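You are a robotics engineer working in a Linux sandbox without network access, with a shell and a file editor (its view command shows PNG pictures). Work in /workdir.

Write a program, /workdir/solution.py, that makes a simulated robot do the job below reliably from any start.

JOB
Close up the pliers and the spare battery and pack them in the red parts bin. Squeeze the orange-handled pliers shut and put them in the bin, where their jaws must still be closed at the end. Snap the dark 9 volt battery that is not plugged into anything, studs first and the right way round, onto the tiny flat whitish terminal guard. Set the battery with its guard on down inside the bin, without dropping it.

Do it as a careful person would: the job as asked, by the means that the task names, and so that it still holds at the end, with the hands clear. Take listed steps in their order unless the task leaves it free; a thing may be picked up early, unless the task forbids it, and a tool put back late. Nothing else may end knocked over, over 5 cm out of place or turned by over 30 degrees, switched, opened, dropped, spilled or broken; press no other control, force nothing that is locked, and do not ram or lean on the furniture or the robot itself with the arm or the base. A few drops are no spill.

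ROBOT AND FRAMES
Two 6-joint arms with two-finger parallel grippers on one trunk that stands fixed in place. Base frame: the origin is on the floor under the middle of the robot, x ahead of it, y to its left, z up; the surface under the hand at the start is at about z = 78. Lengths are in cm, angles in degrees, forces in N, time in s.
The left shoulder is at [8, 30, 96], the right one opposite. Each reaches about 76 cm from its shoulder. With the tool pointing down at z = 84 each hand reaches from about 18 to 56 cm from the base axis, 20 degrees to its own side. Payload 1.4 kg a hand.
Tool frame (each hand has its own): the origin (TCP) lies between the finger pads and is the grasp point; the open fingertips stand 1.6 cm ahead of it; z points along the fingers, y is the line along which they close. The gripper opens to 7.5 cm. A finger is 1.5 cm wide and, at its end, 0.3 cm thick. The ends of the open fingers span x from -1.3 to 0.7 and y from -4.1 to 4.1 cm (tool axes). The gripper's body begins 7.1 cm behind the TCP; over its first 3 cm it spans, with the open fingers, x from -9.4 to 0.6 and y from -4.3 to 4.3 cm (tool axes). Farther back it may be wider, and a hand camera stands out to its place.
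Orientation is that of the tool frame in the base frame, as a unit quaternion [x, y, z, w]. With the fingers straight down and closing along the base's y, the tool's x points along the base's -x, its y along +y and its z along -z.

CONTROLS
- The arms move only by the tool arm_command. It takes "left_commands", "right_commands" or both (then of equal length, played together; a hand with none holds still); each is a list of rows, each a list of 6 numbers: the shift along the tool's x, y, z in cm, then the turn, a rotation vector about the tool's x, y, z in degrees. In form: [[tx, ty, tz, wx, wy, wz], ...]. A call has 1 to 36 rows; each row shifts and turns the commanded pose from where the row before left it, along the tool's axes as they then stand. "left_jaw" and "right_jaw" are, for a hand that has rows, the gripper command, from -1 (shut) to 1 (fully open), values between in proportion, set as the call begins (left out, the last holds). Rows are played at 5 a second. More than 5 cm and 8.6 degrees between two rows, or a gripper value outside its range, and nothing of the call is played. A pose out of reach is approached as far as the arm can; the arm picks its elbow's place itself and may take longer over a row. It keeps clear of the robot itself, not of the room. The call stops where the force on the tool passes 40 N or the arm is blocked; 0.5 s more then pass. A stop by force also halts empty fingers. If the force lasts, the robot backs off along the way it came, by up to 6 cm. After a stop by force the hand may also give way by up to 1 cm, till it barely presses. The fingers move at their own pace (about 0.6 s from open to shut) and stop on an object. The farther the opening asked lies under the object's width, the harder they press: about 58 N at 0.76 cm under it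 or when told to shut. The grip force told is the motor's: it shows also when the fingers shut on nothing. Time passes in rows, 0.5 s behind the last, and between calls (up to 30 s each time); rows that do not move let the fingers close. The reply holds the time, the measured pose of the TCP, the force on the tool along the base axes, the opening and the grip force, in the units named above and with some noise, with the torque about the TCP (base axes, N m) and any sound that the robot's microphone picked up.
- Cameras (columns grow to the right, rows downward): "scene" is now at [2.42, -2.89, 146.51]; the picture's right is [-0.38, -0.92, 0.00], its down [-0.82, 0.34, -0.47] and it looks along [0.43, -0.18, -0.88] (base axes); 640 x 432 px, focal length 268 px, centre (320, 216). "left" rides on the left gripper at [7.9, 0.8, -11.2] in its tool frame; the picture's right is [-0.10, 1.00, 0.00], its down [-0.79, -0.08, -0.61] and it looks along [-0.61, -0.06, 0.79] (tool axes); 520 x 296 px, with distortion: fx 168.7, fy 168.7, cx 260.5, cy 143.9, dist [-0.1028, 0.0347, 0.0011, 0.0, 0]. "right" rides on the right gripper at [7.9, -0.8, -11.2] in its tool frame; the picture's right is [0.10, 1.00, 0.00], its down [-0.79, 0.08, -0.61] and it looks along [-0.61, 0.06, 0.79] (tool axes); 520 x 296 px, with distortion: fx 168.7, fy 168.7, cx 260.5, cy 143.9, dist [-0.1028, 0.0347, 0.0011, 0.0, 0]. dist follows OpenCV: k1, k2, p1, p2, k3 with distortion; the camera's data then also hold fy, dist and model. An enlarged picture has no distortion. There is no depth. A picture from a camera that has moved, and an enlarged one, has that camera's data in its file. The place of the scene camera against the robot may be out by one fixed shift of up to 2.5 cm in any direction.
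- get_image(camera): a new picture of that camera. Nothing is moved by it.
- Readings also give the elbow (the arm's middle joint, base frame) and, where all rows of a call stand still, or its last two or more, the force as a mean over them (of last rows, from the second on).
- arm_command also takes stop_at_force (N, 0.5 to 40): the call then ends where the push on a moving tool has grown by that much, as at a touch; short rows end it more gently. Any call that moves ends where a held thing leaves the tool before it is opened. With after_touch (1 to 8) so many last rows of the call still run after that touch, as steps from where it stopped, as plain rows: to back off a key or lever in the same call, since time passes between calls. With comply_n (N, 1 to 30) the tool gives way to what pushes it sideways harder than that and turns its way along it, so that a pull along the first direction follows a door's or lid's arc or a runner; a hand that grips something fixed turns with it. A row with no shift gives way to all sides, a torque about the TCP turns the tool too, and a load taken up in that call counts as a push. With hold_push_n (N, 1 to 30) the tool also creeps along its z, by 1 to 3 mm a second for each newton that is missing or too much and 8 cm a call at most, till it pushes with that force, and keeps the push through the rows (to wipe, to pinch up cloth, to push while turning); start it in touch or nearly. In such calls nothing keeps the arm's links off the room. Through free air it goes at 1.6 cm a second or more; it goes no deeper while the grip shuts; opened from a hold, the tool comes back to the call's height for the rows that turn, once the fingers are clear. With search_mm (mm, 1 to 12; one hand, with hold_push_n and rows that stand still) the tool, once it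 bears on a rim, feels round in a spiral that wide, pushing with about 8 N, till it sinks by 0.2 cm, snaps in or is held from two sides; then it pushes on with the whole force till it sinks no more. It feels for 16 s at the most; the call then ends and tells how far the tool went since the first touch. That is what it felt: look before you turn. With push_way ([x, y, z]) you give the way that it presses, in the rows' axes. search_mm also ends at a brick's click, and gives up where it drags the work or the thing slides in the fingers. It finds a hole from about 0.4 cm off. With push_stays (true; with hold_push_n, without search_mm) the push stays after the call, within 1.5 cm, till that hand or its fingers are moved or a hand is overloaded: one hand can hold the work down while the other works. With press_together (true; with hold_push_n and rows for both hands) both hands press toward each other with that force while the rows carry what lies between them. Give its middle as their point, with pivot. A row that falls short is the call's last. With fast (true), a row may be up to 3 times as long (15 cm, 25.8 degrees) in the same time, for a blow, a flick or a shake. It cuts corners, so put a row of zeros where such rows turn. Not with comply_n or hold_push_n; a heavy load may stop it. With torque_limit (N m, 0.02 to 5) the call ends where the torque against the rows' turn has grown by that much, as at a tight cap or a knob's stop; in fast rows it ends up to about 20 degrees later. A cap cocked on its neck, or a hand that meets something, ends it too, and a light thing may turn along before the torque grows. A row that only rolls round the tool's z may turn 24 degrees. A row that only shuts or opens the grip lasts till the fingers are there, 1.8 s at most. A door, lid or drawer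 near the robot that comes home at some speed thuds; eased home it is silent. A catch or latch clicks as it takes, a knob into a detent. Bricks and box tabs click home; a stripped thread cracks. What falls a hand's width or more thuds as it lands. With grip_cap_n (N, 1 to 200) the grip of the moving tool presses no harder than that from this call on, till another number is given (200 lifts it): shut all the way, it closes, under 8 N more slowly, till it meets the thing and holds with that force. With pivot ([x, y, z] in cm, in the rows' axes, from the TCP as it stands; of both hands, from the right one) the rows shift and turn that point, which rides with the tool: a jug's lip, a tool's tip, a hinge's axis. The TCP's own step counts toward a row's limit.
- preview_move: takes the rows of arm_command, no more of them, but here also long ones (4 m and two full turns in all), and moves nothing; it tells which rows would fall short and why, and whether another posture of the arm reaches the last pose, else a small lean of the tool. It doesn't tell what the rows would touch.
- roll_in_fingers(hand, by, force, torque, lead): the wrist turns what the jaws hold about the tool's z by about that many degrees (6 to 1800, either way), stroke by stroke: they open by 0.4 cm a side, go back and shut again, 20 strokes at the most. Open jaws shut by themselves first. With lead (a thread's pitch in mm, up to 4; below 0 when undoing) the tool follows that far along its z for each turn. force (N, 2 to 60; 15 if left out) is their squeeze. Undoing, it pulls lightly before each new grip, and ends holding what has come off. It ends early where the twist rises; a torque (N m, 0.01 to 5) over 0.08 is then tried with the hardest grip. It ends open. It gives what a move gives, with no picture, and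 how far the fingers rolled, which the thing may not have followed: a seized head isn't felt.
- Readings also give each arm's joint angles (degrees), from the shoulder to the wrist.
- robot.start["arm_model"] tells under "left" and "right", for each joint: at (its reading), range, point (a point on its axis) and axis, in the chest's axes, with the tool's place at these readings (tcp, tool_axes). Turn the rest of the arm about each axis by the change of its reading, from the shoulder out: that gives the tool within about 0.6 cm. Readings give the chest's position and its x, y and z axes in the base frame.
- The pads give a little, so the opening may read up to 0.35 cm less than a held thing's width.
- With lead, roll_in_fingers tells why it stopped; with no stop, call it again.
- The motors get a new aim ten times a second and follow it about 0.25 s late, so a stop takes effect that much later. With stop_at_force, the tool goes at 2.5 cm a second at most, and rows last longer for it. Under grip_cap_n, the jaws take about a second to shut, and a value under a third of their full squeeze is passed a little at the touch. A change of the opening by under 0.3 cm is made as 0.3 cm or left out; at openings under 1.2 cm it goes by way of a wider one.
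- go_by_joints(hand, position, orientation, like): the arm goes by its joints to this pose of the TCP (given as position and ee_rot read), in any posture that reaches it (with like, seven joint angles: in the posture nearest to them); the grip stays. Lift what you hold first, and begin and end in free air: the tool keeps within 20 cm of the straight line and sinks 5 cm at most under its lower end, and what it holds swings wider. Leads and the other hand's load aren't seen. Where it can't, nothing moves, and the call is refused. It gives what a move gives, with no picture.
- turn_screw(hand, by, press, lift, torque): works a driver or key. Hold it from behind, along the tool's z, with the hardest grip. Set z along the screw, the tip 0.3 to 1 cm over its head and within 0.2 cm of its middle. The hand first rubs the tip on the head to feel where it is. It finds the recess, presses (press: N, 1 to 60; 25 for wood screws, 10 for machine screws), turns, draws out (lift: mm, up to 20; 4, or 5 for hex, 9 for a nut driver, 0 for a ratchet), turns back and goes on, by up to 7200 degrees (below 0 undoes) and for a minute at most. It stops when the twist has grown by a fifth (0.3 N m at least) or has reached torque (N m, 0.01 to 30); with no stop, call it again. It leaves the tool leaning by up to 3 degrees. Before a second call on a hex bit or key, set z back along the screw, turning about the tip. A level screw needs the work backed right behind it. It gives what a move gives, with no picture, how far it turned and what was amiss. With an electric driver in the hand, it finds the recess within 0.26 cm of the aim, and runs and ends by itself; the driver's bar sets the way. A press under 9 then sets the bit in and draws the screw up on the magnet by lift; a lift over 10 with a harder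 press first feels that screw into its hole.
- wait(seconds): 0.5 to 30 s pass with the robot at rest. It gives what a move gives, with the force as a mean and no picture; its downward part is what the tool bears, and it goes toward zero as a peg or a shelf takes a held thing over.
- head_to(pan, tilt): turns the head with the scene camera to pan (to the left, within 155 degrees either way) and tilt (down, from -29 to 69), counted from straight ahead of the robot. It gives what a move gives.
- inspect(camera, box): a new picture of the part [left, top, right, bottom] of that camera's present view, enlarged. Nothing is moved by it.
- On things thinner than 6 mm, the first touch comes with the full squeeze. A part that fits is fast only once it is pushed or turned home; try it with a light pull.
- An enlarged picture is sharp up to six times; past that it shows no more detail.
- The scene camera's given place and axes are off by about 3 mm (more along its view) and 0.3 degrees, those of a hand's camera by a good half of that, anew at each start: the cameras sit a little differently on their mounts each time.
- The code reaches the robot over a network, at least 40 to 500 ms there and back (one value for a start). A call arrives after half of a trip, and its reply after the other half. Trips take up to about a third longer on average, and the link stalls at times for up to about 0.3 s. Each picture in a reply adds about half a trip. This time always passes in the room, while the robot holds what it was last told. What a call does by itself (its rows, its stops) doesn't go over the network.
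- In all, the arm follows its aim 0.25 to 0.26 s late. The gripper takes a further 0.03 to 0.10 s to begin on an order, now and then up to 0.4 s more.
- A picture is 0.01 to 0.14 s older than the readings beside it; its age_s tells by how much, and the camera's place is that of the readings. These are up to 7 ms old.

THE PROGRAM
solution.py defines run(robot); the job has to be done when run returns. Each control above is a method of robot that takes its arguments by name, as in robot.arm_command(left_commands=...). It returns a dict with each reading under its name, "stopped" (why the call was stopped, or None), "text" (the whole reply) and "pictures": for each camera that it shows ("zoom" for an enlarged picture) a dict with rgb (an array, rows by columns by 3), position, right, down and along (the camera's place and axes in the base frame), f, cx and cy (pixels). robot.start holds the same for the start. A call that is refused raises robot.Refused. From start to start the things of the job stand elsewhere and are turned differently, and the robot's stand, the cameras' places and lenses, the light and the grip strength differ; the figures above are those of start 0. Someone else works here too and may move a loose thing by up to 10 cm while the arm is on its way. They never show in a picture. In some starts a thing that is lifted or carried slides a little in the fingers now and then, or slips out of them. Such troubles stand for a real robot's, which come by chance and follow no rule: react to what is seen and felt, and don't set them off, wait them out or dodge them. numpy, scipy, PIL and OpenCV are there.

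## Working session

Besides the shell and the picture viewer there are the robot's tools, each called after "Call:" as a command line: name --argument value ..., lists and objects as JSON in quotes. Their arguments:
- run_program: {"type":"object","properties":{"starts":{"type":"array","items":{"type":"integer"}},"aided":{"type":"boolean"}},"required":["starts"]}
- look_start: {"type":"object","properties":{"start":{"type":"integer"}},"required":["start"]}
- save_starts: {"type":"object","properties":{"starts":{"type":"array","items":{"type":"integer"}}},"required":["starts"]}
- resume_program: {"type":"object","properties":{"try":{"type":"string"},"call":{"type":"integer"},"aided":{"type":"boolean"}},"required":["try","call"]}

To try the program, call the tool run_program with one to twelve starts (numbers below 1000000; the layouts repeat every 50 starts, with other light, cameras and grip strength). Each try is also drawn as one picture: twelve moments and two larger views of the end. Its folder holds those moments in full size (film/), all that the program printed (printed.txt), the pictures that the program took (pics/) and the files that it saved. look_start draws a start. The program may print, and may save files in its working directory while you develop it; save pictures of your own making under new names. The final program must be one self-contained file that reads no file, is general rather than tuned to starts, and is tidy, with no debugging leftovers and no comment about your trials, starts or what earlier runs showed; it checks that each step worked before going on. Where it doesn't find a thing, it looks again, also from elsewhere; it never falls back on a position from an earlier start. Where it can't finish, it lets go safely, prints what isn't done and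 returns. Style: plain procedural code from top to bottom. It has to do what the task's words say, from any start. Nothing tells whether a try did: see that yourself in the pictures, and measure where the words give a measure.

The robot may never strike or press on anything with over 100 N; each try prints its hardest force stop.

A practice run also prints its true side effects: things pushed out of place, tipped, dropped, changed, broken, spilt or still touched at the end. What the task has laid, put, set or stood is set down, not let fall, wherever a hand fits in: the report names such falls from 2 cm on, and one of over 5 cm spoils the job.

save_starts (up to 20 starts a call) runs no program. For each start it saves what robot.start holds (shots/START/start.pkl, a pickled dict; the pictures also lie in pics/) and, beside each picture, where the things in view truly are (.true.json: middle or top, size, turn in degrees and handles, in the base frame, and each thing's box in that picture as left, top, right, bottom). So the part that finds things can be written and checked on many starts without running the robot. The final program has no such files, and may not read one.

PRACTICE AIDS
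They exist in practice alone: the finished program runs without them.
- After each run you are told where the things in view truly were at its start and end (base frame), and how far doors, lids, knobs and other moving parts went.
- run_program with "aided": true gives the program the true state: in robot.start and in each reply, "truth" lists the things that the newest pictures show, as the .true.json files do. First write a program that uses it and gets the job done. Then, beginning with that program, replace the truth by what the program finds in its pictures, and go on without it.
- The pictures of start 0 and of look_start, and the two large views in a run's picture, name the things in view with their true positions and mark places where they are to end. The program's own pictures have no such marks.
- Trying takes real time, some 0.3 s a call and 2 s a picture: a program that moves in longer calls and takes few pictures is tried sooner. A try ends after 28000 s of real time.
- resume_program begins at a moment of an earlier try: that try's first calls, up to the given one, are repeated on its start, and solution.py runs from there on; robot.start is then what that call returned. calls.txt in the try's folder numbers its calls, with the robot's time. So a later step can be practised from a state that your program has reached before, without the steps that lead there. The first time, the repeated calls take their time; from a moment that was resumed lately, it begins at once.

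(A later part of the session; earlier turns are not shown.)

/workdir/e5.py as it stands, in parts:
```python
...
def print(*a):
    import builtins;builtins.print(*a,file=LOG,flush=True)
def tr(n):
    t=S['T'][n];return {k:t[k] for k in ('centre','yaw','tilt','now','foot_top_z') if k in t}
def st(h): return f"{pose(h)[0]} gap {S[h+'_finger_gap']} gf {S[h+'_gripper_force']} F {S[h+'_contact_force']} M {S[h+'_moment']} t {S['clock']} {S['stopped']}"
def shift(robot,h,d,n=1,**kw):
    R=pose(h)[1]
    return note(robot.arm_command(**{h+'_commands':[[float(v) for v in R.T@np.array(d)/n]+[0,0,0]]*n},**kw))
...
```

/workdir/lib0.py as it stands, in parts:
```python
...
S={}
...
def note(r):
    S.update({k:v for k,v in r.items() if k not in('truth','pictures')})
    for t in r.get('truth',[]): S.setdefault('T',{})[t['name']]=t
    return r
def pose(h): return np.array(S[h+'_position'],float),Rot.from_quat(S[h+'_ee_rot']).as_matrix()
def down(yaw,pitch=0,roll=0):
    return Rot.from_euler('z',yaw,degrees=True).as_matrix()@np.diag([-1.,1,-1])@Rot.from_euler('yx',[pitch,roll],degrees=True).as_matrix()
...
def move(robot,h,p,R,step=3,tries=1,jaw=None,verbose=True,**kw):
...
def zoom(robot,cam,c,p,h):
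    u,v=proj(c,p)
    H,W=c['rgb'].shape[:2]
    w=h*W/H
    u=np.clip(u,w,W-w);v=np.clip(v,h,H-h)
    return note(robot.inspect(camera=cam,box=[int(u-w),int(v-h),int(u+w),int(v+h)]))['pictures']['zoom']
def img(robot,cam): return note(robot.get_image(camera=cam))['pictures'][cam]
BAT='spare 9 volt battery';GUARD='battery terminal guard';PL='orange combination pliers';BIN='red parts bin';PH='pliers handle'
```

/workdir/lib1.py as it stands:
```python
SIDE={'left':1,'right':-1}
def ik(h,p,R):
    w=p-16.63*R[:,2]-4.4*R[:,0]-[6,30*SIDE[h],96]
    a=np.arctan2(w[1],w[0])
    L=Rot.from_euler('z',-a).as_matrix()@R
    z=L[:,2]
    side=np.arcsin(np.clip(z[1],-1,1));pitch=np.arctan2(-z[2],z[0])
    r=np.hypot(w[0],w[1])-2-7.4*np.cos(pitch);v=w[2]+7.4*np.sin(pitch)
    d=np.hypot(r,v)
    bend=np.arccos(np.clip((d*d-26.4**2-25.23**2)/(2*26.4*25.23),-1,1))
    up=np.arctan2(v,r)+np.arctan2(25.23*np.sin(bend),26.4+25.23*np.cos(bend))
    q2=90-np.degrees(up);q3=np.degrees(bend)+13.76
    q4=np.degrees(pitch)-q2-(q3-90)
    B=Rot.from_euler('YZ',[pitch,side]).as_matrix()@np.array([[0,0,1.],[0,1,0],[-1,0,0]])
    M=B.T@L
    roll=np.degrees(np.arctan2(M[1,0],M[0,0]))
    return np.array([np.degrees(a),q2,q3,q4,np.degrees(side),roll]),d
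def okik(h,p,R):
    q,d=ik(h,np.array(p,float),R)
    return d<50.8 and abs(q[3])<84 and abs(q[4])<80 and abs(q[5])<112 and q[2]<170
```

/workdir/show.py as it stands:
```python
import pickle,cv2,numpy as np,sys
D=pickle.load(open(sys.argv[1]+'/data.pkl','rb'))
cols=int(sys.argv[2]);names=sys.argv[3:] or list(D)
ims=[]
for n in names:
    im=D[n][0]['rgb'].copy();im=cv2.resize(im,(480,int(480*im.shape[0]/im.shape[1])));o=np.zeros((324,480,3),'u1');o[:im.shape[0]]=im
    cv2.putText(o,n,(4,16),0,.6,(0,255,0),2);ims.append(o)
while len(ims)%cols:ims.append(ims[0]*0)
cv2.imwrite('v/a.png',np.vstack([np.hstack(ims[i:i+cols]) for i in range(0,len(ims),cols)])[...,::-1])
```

View /workdir/v/a.png

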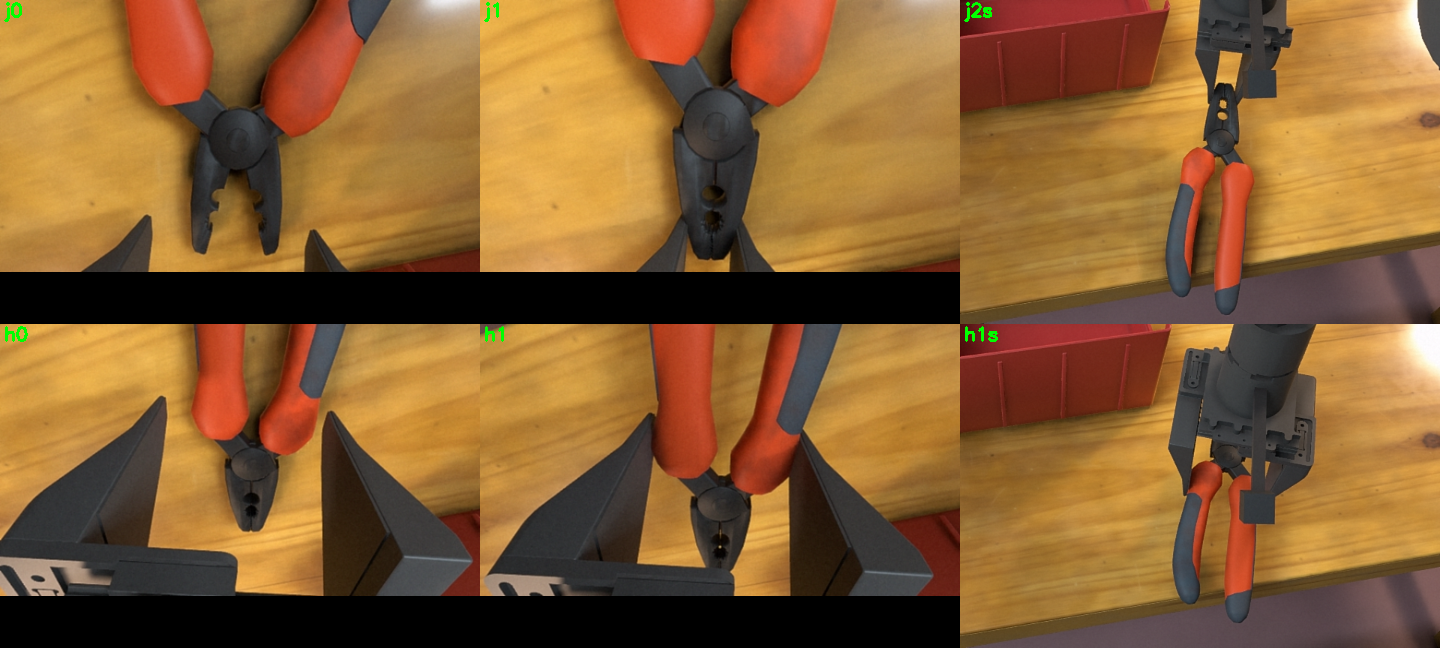

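```bash
cd /workdir; sed -n '1,9p' e5.py > lib2.py; cat > e6.py <<'E'
def Rz(a): return Rot.from_euler('z',a,degrees=True).as_matrix()
def run(robot):
    note(robot.start)
    T=S['T'];D={}
    note(robot.head_to(pan=10,tilt=57))
    sc=img(robot,'scene');h='left'
    cl=img(robot,h)
    def grab(n,p,hh=25,scene=False):
        P,R=pose(h);c=dict(cl);c['position']=P+R@[7.9,.8,-11.25];c['right']=R@[-.1,1,0];c['down']=R@[-.79,-.08,-.61];c['along']=R@[-.61,-.06,.79]
        D[n]=(zoom(robot,h,c,p,hh),pickle.loads(pickle.dumps(S)))
        if scene:D[n+'s']=(zoom(robot,'scene',sc,p,36),pickle.loads(pickle.dumps(S)))
    b=np.array(T[BAT]['centre']);g=np.array(T[GUARD]['centre'])
    R=down(0,-25)
    move(robot,h,b+[-2,0,7],R,tries=1,jaw=0.6)
    grab('b0',b,35)
    move(robot,h,b+[0,0,1.5],R,tries=3)
    grab('b1',b,30)
    shift(robot,h,[0,0,0],4,left_jaw=-1);print(st(h),tr(BAT))
    move(robot,h,b+[0,0,6],R,tries=1)
    grab('b2',pose(h)[0]-[0,0,1.5],30)
    dy=(T[GUARD]['yaw']-T[BAT]['yaw']+180)%360-180
    R=Rz(dy)@R
    move(robot,h,[g[0],g[1],86],R,tries=2);print(st(h),tr(BAT))
    grab('g0',g+[0,0,3],45,True)
    for z in (83.0,81.4):
      for k in range(4):
        p,R=pose(h)
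        e=np.array([g[0],g[1],z])-T[BAT]['centre']
        move(robot,h,p+e,Rz((T[GUARD]['yaw']-T[BAT]['yaw']+180)%360-180)@R);print(tr(BAT),tr(GUARD))
      grab('g%d'%z,g+[0,0,2],30,True)
    r=shift(robot,h,[0,0,-1.5],10,stop_at_force=4);print('touch',st(h),tr(BAT),tr(GUARD))
    grab('t',g+[0,0,2],30,True)
    r=shift(robot,h,[0,0,0],15,hold_push_n=25,push_way=[float(v) for v in pose(h)[1].T@[0,0,-1]]);print('press',st(h),tr(BAT),tr(GUARD));print(r['text'])
    grab('p',g+[0,0,2],30,True)
    shift(robot,h,[0,0,4],4);print(st(h),tr(BAT),tr(GUARD))
    grab('l',pose(h)[0]-[0,0,2],30,True)
    pickle.dump(D,open('data.pkl','wb'))
E
cat lib0.py lib1.py lib2.py e6.py > solution.py; tail -3 lib2.py
```

```text
def shift(robot,h,d,n=1,**kw):
    R=pose(h)[1]
    return note(robot.arm_command(**{h+'_commands':[[float(v) for v in R.T@np.array(d)/n]+[0,0,0]]*n},**kw))
```

Call:
run_program --starts '[12]' --aided true

```text
start 12: the program ran to its end; ended at 34 s after 37 calls; force stops 0; side effects: battery guard/cap is still touched; picture: runs/010_start12/film.png
truly, at the start (base frame, cm): pliers handle middle [31.6, -23.2, 78.9], turned to 30.0 degrees (shut 0.0, open 30.0); orange combination pliers middle [37.0, -22.7, 78.9], turned -79.0 degrees; battery terminal guard middle [36.8, 5.4, 78.3], turned -140.0 degrees; spare 9 volt battery middle [53.0, 20.0, 80.3], turned -90.0 degrees; short red wire middle [59.5, -26.6, 78.2], turned -116.0 degrees; red parts bin middle [53.4, -11.2, 84.2], turned 178.0 degrees; cream surface socket middle [69.9, 30.8, 80.0], turned -84.0 degrees; light blue cable middle [72.6, -35.9, 78.8]; white cable middle [75.4, -40.0, 79.2]; clear-handled screwdriver middle [73.4, -5.5, 78.8], turned 17.0 degrees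; tall blue housing middle [61.5, 63.5, 81.2], turned -104.0 degrees; white switch third rocker middle [70.0, 4.2, 80.4], turned to 7.0 degrees (shut -7.0, open 7.0); white switch second rocker middle [71.9, 4.1, 80.4], turned to 7.0 degrees (shut -7.0, open 7.0); white triple switch middle [71.9, 4.1, 79.2], turned -93.0 degrees; single-stripped white lead middle [71.5, -1.3, 78.2], turned -168.0 degrees; dark blue cable middle [80.2, -41.0, 78.3]
truly, at the end (base frame, cm): pliers handle middle [31.6, -23.2, 78.9], turned to 30.0 degrees (shut 0.0, open 30.0); orange combination pliers middle [37.0, -22.7, 78.9], turned -79.0 degrees; battery terminal guard middle [39.3, 3.3, 78.3], turned -142.0 degrees; spare 9 volt battery middle [39.3, 3.3, 80.8], turned -141.0 degrees; red parts bin middle [53.4, -11.2, 84.2], turned 178.0 degrees; short red wire middle [59.5, -26.6, 78.2], turned -116.0 degrees; white switch third rocker middle [70.0, 4.2, 80.4], turned to 7.0 degrees (shut -7.0, open 7.0); single-stripped white lead middle [71.5, -1.3, 78.2], turned -168.0 degrees; clear-handled screwdriver middle [73.4, -5.5, 78.8], turned 17.0 degrees; white switch second rocker middle [71.9, 4.1, 80.4], turned to 7.0 degrees (shut -7.0, open 7.0); white triple switch middle [71.9, 4.1, 79.2], turned -93.0 degrees; white switch first rocker middle [73.9, 4.0, 80.4], turned to -7.0 degrees (shut -7.0, open 7.0); light blue cable middle [72.6, -35.9, 78.8]; single-stripped blue lead middle [76.2, -3.0, 78.2], turned 179.0 degrees; white cable middle [75.4, -40.0, 79.2]; cream surface socket middle [69.9, 30.8, 80.0], turned -84.0 degrees
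truly, parts that move: pliers handle turns from 0 (shut) to 30 (open) degrees: 30 at the start, 30 to 30 on the way, 30 at the end; white switch third rocker turns from -7 (shut) to 7 (open) degrees: 7 at the start, 7 to 7 on the way, 7 at the end; white switch second rocker turns from -7 (shut) to 7 (open) degrees: 7 at the start, 7 to 7 on the way, 7 at the end; white switch first rocker turns from -7 (shut) to 7 (open) degrees: -7 at the start, -7 to -7 on the way, -7 at the end
```

```bash
cd /workdir; sed "s/'centre': //g; s/'foot_top_z': //g; s/'//g" runs/010_start12/log.txt | cut -c1-300 | grep -v '^right\|^chest\|^head'; python3 show.py runs/010_start12 4 b0 b1 b2 g0 g83 g81 t p ts ps l ls
```

```text
left to [51.  20.  87.3] err [-0.37  0.3   0.12] [-0.06  0.51 -0.25] F [-2.4, 0.9, -0.2] None t 3.9
left to [53.  20.  81.8] err [ 0.18 -0.31  0.23] [-0.25 -0.54  0.06] F [-6.9, 1.9, 1.3] None t 5.5
left to [53.  20.  81.8] err [ 0.19 -0.12  0.17] [-0.16 -0.41  0.2 ] F [-3.8, 0.0, 1.1] None t 6.5
left to [53.  20.  81.8] err [ 0.04  0.11 -0.04] [ 0.22 -0.07  0.05] F [-7.9, 1.5, 0.6] None t 7.5
[53.06 20.04 81.62] gap 2.6 gf 53.9 F [-0.4, 0.3, 1.1] M [-0.01, 0.0, -0.04] t 9.7 None {[53.1, 20.4, 80.4], yaw: -88.0, tilt: 3, [78.0, 82.8]}
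left to [53.  20.  86.3] err [-0.55  0.18 -1.35] [ 0.61  1.93 -0.1 ] F [0.4, -0.2, -3.2] None t 10.8
left to [36.8  5.4 86. ] err [0.55 0.21 0.21] [ 0.16 -0.75  0.49] F [-0.9, 0.2, -1.0] None t 13.5
left to [36.8  5.4 86. ] err [0.01 0.1  0.05] [ 0.11 -0.25  0.03] F [4.6, -2.2, -0.2] None t 14.6
[36.81  5.5  86.05] gap 2.58 gf 53.2 F [4.6, -2.2, -0.2] M [0.04, 0.04, 0.03] t 14.6 None {[37.2, 6.6, 84.6], yaw: -140.0, tilt: 2, [82.2, 86.9]}
left to [36.41  4.3  84.45] err [ 0.2  -0.33  1.  ] [-1.28 -1.01 -0.58] F [0.6, 2.8, 1.8] None t 16.2
{[37.1, 5.1, 84.0], yaw: -141.0, tilt: 2, [81.6, 86.4]} {[36.8, 5.4, 78.3], yaw: -140.0, tilt: 0, [78.0, 78.6]}
left to [36.31  4.27 84.45] err [-0.16 -0.03 -0.16] [ 0.23  0.65 -0.09] F [0.2, 1.0, 1.6] None t 17.1
{[36.6, 5.4, 82.9], yaw: -140.0, tilt: 1, [80.5, 85.2]} {[36.8, 5.4, 78.3], yaw: -140.0, tilt: 0, [78.0, 78.6]}
left to [36.35  4.24 84.39] err [-0.22  0.07 -0.24] [ 0.12  0.19 -0.12] F [-2.0, 1.5, 0.1] None t 18.1
{[36.6, 5.4, 82.7], yaw: -140.0, tilt: 1, [80.4, 85.1]} {[36.8, 5.4, 78.3], yaw: -140.0, tilt: 0, [78.0, 78.6]}
left to [36.33  4.31 84.45] err [-0.04  0.06 -0.2 ] [-0.03  0.05  0.25] F [-4.8, 2.6, -0.4] None t 19.0
{[36.6, 5.4, 82.8], yaw: -140.0, tilt: 1, [80.4, 85.2]} {[36.8, 5.4, 78.3], yaw: -140.0, tilt: 0, [78.0, 78.6]}
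left to [36.39  4.47 82.85] err [ 0.21 -0.31  0.56] [-0.25 -0.53  0.01] F [-0.1, 0.1, 0.5] None t 20.6
{[37.0, 5.1, 82.0], yaw: -141.0, tilt: 1, [79.6, 84.3]} {[36.8, 5.4, 78.3], yaw: -140.0, tilt: 0, [78.0, 78.6]}
left to [36.4   4.46 82.81] err [-0.11  0.04 -0.07] [ 0.4   0.24 -0.56] F [0.7, -0.8, 1.3] None t 21.6
{[36.6, 5.5, 81.3], yaw: -140.0, tilt: 2, [78.9, 83.7]} {[36.8, 5.4, 78.3], yaw: -140.0, tilt: 0, [78.0, 78.6]}
left to [36.49  4.4  82.84] err [-0.28  0.17 -0.37] [0.11 0.22 0.03] F [-2.3, 1.6, 1.1] None t 22.5
{[36.6, 5.5, 81.1], yaw: -140.0, tilt: 2, [78.7, 83.4]} {[36.8, 5.4, 78.3], yaw: -140.0, tilt: 0, [78.0, 78.6]}
left to [36.41  4.47 82.77] err [ 0.1  -0.07  0.02] [-0.17 -0.29  0.13] F [-4.6, 2.7, -0.1] None t 23.4
{[36.8, 5.4, 81.4], yaw: -140.0, tilt: 1, [79.0, 83.7]} {[36.8, 5.4, 78.3], yaw: -140.0, tilt: 0, [78.0, 78.6]}
touch [36.61  4.27 82.34] gap 2.56 gf 51.6 F [-0.2, -0.1, -0.6] M [-0.03, 0.03, -0.03] t 26.3 stopped in row 7 (left hand): the force on the tool changed by as much as was asked; the commanded pose now lies on the rows line, as far along as the tool got {[37.0, 5.3, 80.9], yaw: -140.0, tilt: 1, [78.
press [39.34  1.86 81.94] gap 2.54 gf 50.7 F [-5.4, 4.1, 23.1] M [0.44, 0.54, 0.03] t 30.8 None {[39.9, 2.8, 80.7], yaw: -141.0, tilt: 3, [78.4, 83.1]} {[40.0, 2.8, 78.3], yaw: -142.0, tilt: 0, [78.0, 78.6]}
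clock: 30.8
left_position: [39.34, 1.86, 81.94]
left_ee_rot: [0.413, 0.862, -0.12, 0.27]
left_contact_force: [-5.4, 4.1, 23.1]
left_mean force: [-3.49, 2.73, 17.06]
left_moment: [0.44, 0.54, 0.03]
left_finger_gap: 2.54
left_gripper_force: 50.7
left_joint angles: [38.9, 26.5, 0.0, 114.8, 4.7, 84.0, -10.4]
left_elbow: [16.69, 21.4, 119.6]
left joints allow a turn about the tools z of: [110.0, -130.0]
heard: snap
[38.84  2.3  82.2 ] gap 2.54 gf 49.9 F [-0.5, 0.6, 3.2] M [-0.15, 0.04, 0.0] t 32.9 None {[39.3, 3.3, 80.8], yaw: -141.0, tilt: 1, [78.4, 83.1]} {[39.4, 3.3, 78.3], yaw: -142.0, tilt: 1, [78.0, 78.6]}
```

View /workdir/v/a.png

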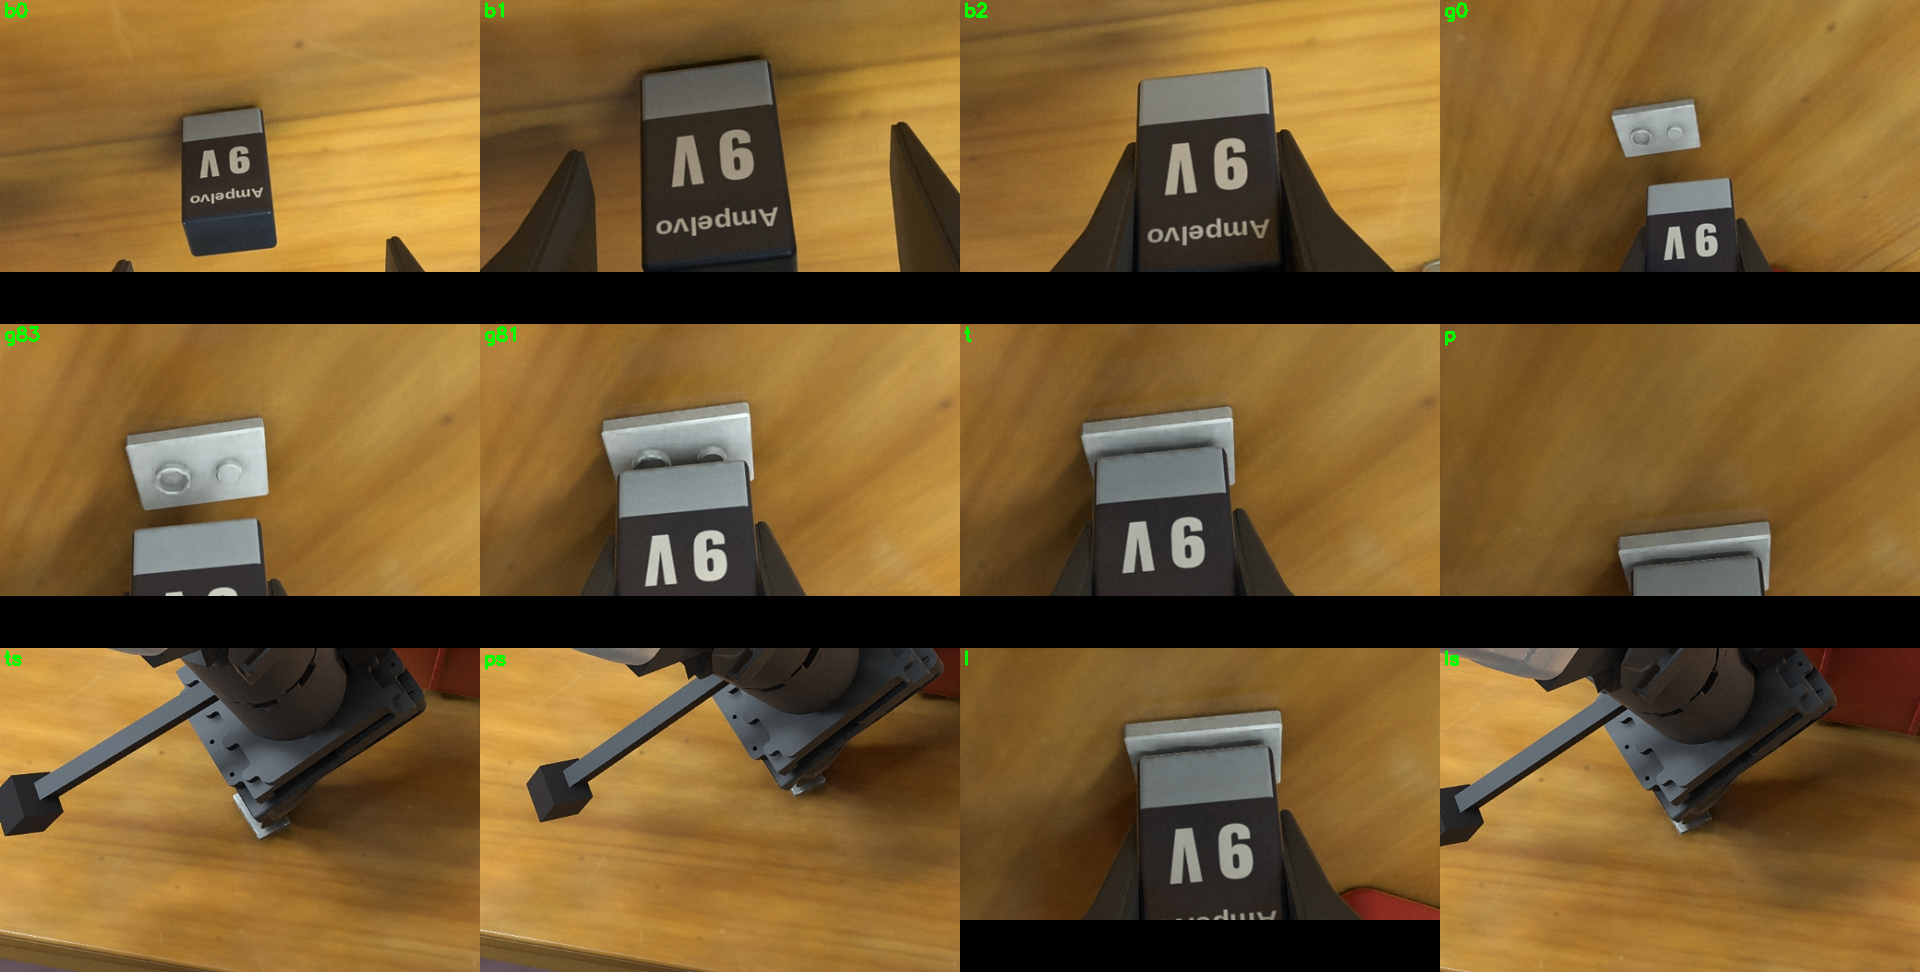

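```bash
cd /workdir
cat > vis.py <<'E'
import numpy as np, cv2
from scipy.spatial.transform import Rotation as Rot
TABLE=78.0
def turn(axis,deg): return Rot.from_euler(axis,deg,degrees=True).as_matrix()
def frame(p=(0,0,0),R=np.eye(3)):
    X=np.eye(4);X[:3,:3]=R;X[:3,3]=p;return X
def apply(X,pts): return np.asarray(pts)@X[:3,:3].T+X[:3,3]
def flat(x,y,yaw,z=TABLE): return frame((x,y,z),turn('z',yaw))
def block(xs,ys,zs): return np.array([(x,y,z) for x in xs for y in ys for z in zs],float)
def rounded(xs,ys,zs,r):
    dirs=np.array([(np.cos(a)*np.cos(b),np.sin(a)*np.cos(b),np.sin(b)) for a,b in [(0,0),(np.pi/4,0),(np.pi/2,0),(0,np.pi/4),(np.pi/2,np.pi/4),(np.pi/4,0.6155),(0,np.pi/2)]])
    c=block(xs,ys,zs);s=np.sign(c-c.mean(0))
    return ((c-s*r)[:,None]+s[:,None]*dirs*r).reshape(-1,3)
CIRCLE=np.exp(2j*np.pi*np.arange(16)/16)
def disc(x,y,r,zs): return np.array([(x+r*c.real,y+r*c.imag,z) for c in CIRCLE for z in zs])
WHITE,DARK,RED,BRIGHT,GRIP=range(5)
def cues(rgb):
    r,g,b=np.moveaxis(rgb.astype('f4')/255,2,0)
    return np.dstack([b,b-(r+g)/2,r-1.6*g+0.3*b,(r+g+b)/3,-g])
HANDLE=np.array([(-0.6,1.5,0.8,0.55),(-1.4,1.85,1.3,0.85),(-2.5,1.9,1.45,0.9),(-4,2.25,1.1,0.85),(-6.5,2.65,1.15,0.85),(-10,3.0,1.15,0.85),(-12.5,2.75,1.0,0.8),(-13.9,2.4,0.6,0.55),(-14.35,2.35,0.1,0.1)])
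JAW=np.array([(0.5,-1.55),(2,-1.45),(4,-1.1),(5.95,-0.5),(5.95,0),(0.5,0)])
def pliers_shape(opening,H=None,J=None):
    H=HANDLE if H is None else H;J=JAW if J is None else J
    rings=[np.array([(x,y+a*c.real,0.9+b*c.imag) for c in CIRCLE]) for x,y,a,b in H]
    half=[(np.vstack(rings[i:i+2]),GRIP) for i in range(len(rings)-1)]
    half.append((np.array([(x,y,z) for x,y in J for z in (0.45,1.35)]),DARK))
    half.append((block((-1.2,0.2),(0,1.6),(0.6,1.2)),None))
    parts=[(disc(0,0,1.2,(0.3,1.5)),None)]
    for s in (1,-1):
        parts+=[((v*[1,s,1])@turn('z',-s*opening/2).T,c) for v,c in half]
    return parts
def bin_shape():
    def wall(x,y,h):
        v=block(x,y,(0,h));k=v[:,2:]/12.5
        v[:,:2]*=np.hstack([6.95+0.5*k,11.3+0.45*k]);return (v,RED)
    return [wall((-1,-.96),(-1,1),12.5),wall((.96,1),(-1,1),12.5),wall((-1,1),(.94,1),12.5),wall((-1,1),(-1,-.97),6.15),wall((-1,1),(-1,1),0.4)]
BIN=bin_shape()
GUARD=[(rounded((-1.5,1.5),(-1,1),(0,0.4),0.04),WHITE)]
BATTERY=[(rounded((-1.3,1.3),(-.85,.85),(0.25,4.65),0.1),DARK)]
def hand_shape(gap):
    parts=[block((-9.6,0.8),(-4.3,4.3),(-8.5,-5.8)),disc(-4.4,0,3,(-8,-14))]
    for s in (1,-1):
        tip=np.array([(0.6,0,1.6),(-0.8,0,1.6),(0.6,0.3,1.6),(-0.8,0.3,1.6)])
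        mid=np.array([(0.7,0,-1.5),(-3.4,0,-1.5),(0.7,0.9,-1.5),(-3.4,0.6,-1.5)])
        base=block((0.8,-9.5),(0,2.3),(-5.3,-7.1))
        parts+=[(np.vstack(v)+[0,gap/2,0])*[1,s,1] for v in ((tip,mid),(mid,base))]
    return parts
def project(cam,pts):
    d=np.asarray(pts)-cam['position']
    w=np.maximum(d@cam['along'],0.5)
    return np.stack([cam['cx']+cam['f']*(d@cam['right'])/w,cam['cy']+cam['f']*(d@cam['down'])/w],-1)
def covered(cam,pts,uv,margin):
    hull=cv2.convexHull(project(cam,pts).astype('f4'))[:,0]
    e=np.roll(hull,-1,0)-hull
    n=np.stack([e[:,1],-e[:,0]],1)/(np.linalg.norm(e,axis=1)[:,None]+1e-9)
    return ((uv[:,None]-hull)*n).sum(2).max(1)<margin
def outline(cam,parts,X,hide=(),count=220):
    """Points of the shape's visible outline: in its own frame, their outward normals in the picture and their colour cues."""
    hulls=[]
    for v,c in parts:
        uv=project(cam,apply(X,v));i=cv2.convexHull(uv.astype('f4'),returnPoints=False)[:,0]
        hulls.append((v[np.r_[i,i[0]]],uv[np.r_[i,i[0]]]))
    H,W=cam['rgb'].shape[:2]
    step=max(2.0,min(max(np.ptp(np.vstack([h[1] for h in hulls]),axis=0)),W)*3/count)
    P,N,C=[],[],[]
    for k,((v,uv),(_,c)) in enumerate(zip(hulls,parts)):
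        if c is None: continue
        e=np.diff(uv,axis=0);L=np.linalg.norm(e,axis=1)+1e-9;s=np.r_[0,np.cumsum(L)]
        t=np.arange(step/2,s[-1],max(step,s[-1]/2000));j=np.searchsorted(s,t)-1
        p=v[j]+(v[j+1]-v[j])*((t-s[j])/L[j])[:,None];n=np.stack([e[j,1],-e[j,0]],1)/L[j,None]
        u=project(cam,apply(X,p))
        ok=(u>3).all(1)&(u<[W-4,H-4]).all(1)
        for m,(w,_) in enumerate(parts):
            if m!=k and parts[m][1]!=BRIGHT and c!=BRIGHT: ok&=~covered(cam,apply(X,w),u+n*1.5,0)
        for w in hide: ok&=~covered(cam,w,u,cam['f']*0.012)
        P.append(p[ok]);N.append(n[ok]);C.append(np.full(ok.sum(),c))
    return np.vstack(P),np.vstack(N),np.concatenate(C)
def slopes(cam,blur):
    key=('slopes',blur)
    if key not in cam:
        im=cv2.GaussianBlur(cues(cam['rgb']),(0,0),blur)
        cam[key]=[cv2.Sobel(im,-1,a,1-a,ksize=1)*(-1.25*blur) for a in (1,0)]
    return cam[key]
def edge_strength(cam,blur,uv,N,C):
    """Step of each point's cue from inside to outside, at the picture places uv (points x trials x 2)."""
    gx,gy=slopes(cam,blur)
    out=np.zeros(uv.shape[:2],'f4');m=uv.astype('f4')
    for c in np.unique(C):
        k=C==c
        out[k]=sum(cv2.remap(np.ascontiguousarray(g[...,c]),m[k],None,cv2.INTER_LINEAR)*N[k,a,None] for a,g in enumerate((gx,gy)))
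    return out
def on_plane(cam,uv,z):
    d=cam['along']+cam['right']*(uv[0]-cam['cx'])/cam['f']+cam['down']*(uv[1]-cam['cy'])/cam['f']
    return cam['position']+d*(z-cam['position'][2])/d[2]
def nudge(X,pivot,d):
    R=Rot.from_rotvec(d[3:],degrees=True).as_matrix()
    return X@frame(pivot+d[:3]-R@pivot,R)
def search(cam,parts,X,reach,yaws=(0,),hide=()):
    """Slides and turns the outline over the picture and returns the pose at which it fits best."""
    mid=np.vstack([v for v,_ in parts]).mean(0)
    scale=cam['f']/np.linalg.norm(apply(X,mid)-cam['position'])
    step=max(1.5,reach*scale/24);blur=float(np.clip(round(step),2,6))
    g=np.arange(-24,25)*step;g=g[abs(g)<=reach*scale+1]
    shifts=np.stack(np.meshgrid(g,g),-1).reshape(-1,2)
    best=(-1e9,X)
    for yaw in yaws:
        Y=nudge(X,mid,np.array([0,0,0,0,0,yaw],float))
        P,N,C=outline(cam,parts,Y,hide,90)
        if len(P)<10: continue
        s=np.clip(edge_strength(cam,blur,project(cam,apply(Y,P))[:,None]+shifts,N,C),-0.03,0.15).mean(0)
        if s.max()>best[0]:
            c=apply(Y,mid);Y=Y.copy()
            d=project(cam,c)+shifts[s.argmax()]
            Y[:3,3]+=on_plane(cam,d,c[2])-c
            best=(s.max(),Y)
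    return best[1]
def fit(cam,parts,X,sigma,reach=0.5,hide=(),prior=None):
    """Pulls the outline onto the picture's edges. sigma: how far the pose may be from the prior, in its own axes (cm, degrees).
    Returns the pose and the share of the outline that lies on an edge."""
    prior=X if prior is None else prior
    mid=np.vstack([v for v,_ in parts]).mean(0)
    scale=cam['f']/np.linalg.norm(apply(X,mid)-cam['position'])
    sigma=np.array(sigma,float)
    for span in np.geomspace(max(reach*scale,4),3,9):
        P,N,C=outline(cam,parts,X,hide)
        if len(P)<15: return X,0.0
        uv=project(cam,apply(X,P))
        t=np.linspace(-span,span,41)
        s=edge_strength(cam,1.2 if span<10 else 2.0,uv[:,None]+N[:,None]*t[:,None],N,C)
        j=np.clip((s*(1-0.4*(t/span)**2)).argmax(1),1,39)
        i=np.arange(len(P));peak=s[i,j]
        lobe=np.clip(s-0.6*peak[:,None],0,None)*(abs(t-t[j,None])<3)
        off=(lobe@t)/(lobe.sum(1)+1e-9)
        trust=np.clip(peak/0.1,0,1)**2
        J=np.stack([((project(cam,apply(nudge(X,mid,d*0.01),P))-uv)*N).sum(1)/0.01 for d in np.eye(6)],1)
        D=np.linalg.inv(prior)@X
        away=np.r_[apply(D,mid)-mid,Rot.from_matrix(D[:3,:3]).as_rotvec(degrees=True)]
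        d=np.zeros(6);tol=max(0.7,span/5)
        for _ in range(6):
            w=trust/(1+((off-J@d)/tol)**2)**2/tol**2*(40/len(P))
            d=np.linalg.solve(J.T@(J*w[:,None])+np.diag(sigma**-2),J.T@(w*off)-away/sigma**2)
        X=nudge(X,mid,d)
    fit.rms=np.sqrt(np.average((off-J@d)**2,weights=w+1e-12));fit.n=len(P)
    return X,float(np.mean((abs(off-J@d)<1.5)&(peak>0.04)))
def draw(im,cam,parts,X,hide=(),col=(0,255,0),k=1):
    P,N,C=outline(cam,parts,X,hide)
    for u in project(cam,apply(X,P)): cv2.circle(im,(int(round((u[0]+.5)*k-.5)),int(round((u[1]+.5)*k-.5))),1,col,-1)
E
cat > t1.py <<'E'
import pickle,time
from vis import *
np.set_printoptions(precision=2,suppress=True,linewidth=170)
D=pickle.load(open('runs/010_start12/data.pkl','rb'))
ims=[]
def tp(t): return flat(t['centre'][0],t['centre'][1],t['yaw'],t['centre'][2]-t['size'][2]/2)
def desc(X,h): return apply(X,[0,0,h]),Rot.from_matrix(X[:3,:3]).as_euler('zyx',degrees=True)
for n in ('b0','b1','b2','g0','g83','g81'):
    c,S=D[n];T=S['T'];tool=frame(S['left_position'],Rot.from_quat(S['left_ee_rot']).as_matrix())
    hide=[apply(tool,v) for v in hand_shape(S['left_finger_gap'])]
    im=c['rgb'].copy();t0=time.time()
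    X0=tp(T['spare 9 volt battery']);X=search(c,BATTERY,X0,2,(-5,0,5),hide if n<'b2' else ())
    B,q=fit(c,BATTERY,X,[2,2,1,4,4,8],hide=hide,prior=X0)
    draw(im,c,BATTERY,B,hide)
    print(n,'bat',*desc(B,2.33),round(q,2),round(fit.rms,2),'in tool',*desc(np.linalg.inv(tool)@B,2.33)[:1],T['spare 9 volt battery']['centre'],round(time.time()-t0,2))
    if n[0]=='g':
        hide.append(apply(B,BATTERY[0][0]))
        X0=tp(T['battery terminal guard']);X=search(c,GUARD,X0,2,(-5,0,5))
        G,q=fit(c,GUARD,X,[2,2,1,4,4,8],hide=hide,prior=X0);draw(im,c,GUARD,G,hide,(255,0,0))
        print('   guard',*desc(G,.3),round(q,2),round(fit.rms,2),'rel',*desc(np.linalg.inv(G)@B,2.33),'true',apply(np.linalg.inv(X0),T['spare 9 volt battery']['centre']))
    for w in hide: cv2.polylines(im,[cv2.convexHull(project(c,w).astype('i4'))],True,(0,0,255))
    ims.append(im)
cv2.imwrite('v/a.png',np.vstack([np.hstack(ims[:3]),np.hstack(ims[3:])])[...,::-1])
E
python3 t1.py
```

```text
b0 bat [53.69 19.37 81.06] [-89.54  -3.14  -1.78] 0.99 0.18 in tool [-0.15 -0.91  7.06] [53.0, 20.0, 80.3] 0.09
b1 bat [53.27 19.73 80.86] [-87.12  -3.53  -1.9 ] 0.82 0.2 in tool [ 0.17 -0.39  0.91] [53.0, 20.0, 80.3] 0.07
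b2 bat [52.74 20.23 84.37] [-87.85  -0.58   1.35] 1.0 0.12 in tool [-0.04  0.05  0.65] [52.4, 20.5, 83.6] 0.06
g0 bat [37.12  5.21 85.38] [-139.86   -1.57   -0.35] 1.0 0.12 in tool [-0.1   0.06  0.79] [37.2, 6.6, 84.6] 0.06
   guard [36.95  3.56 79.27] [-140.28    4.62    3.23] 1.0 0.16 rel [-1.03 -1.73  6.3 ] [0.18 2.46 6.71] true [-1.08 -0.66  6.6 ]
g83 bat [36.06  4.98 82.18] [-138.75   -0.54   -0.86] 0.65 0.19 in tool [1.46 0.21 1.59] [36.7, 5.3, 82.8] 0.06
   guard [37.46  3.01 78.3 ] [-140.    0.   -0.] 0.0 0.19 rel [-0.2  -2.41  4.18] [ 1.25 -0.14  1.01] true [0.14 0.01 4.8 ]
g81 bat [36.57  4.66 81.34] [-138.55   -0.29   -0.81] 0.73 0.16 in tool [0.78 0.21 1.23] [36.8, 5.4, 81.4] 0.06
   guard [37.76  2.67 78.3 ] [-140.    0.   -0.] 0.0 0.16 rel [-0.37 -2.29  3.34] [ 1.46 -0.3   0.81] true [-0.  -0.   3.4]
```

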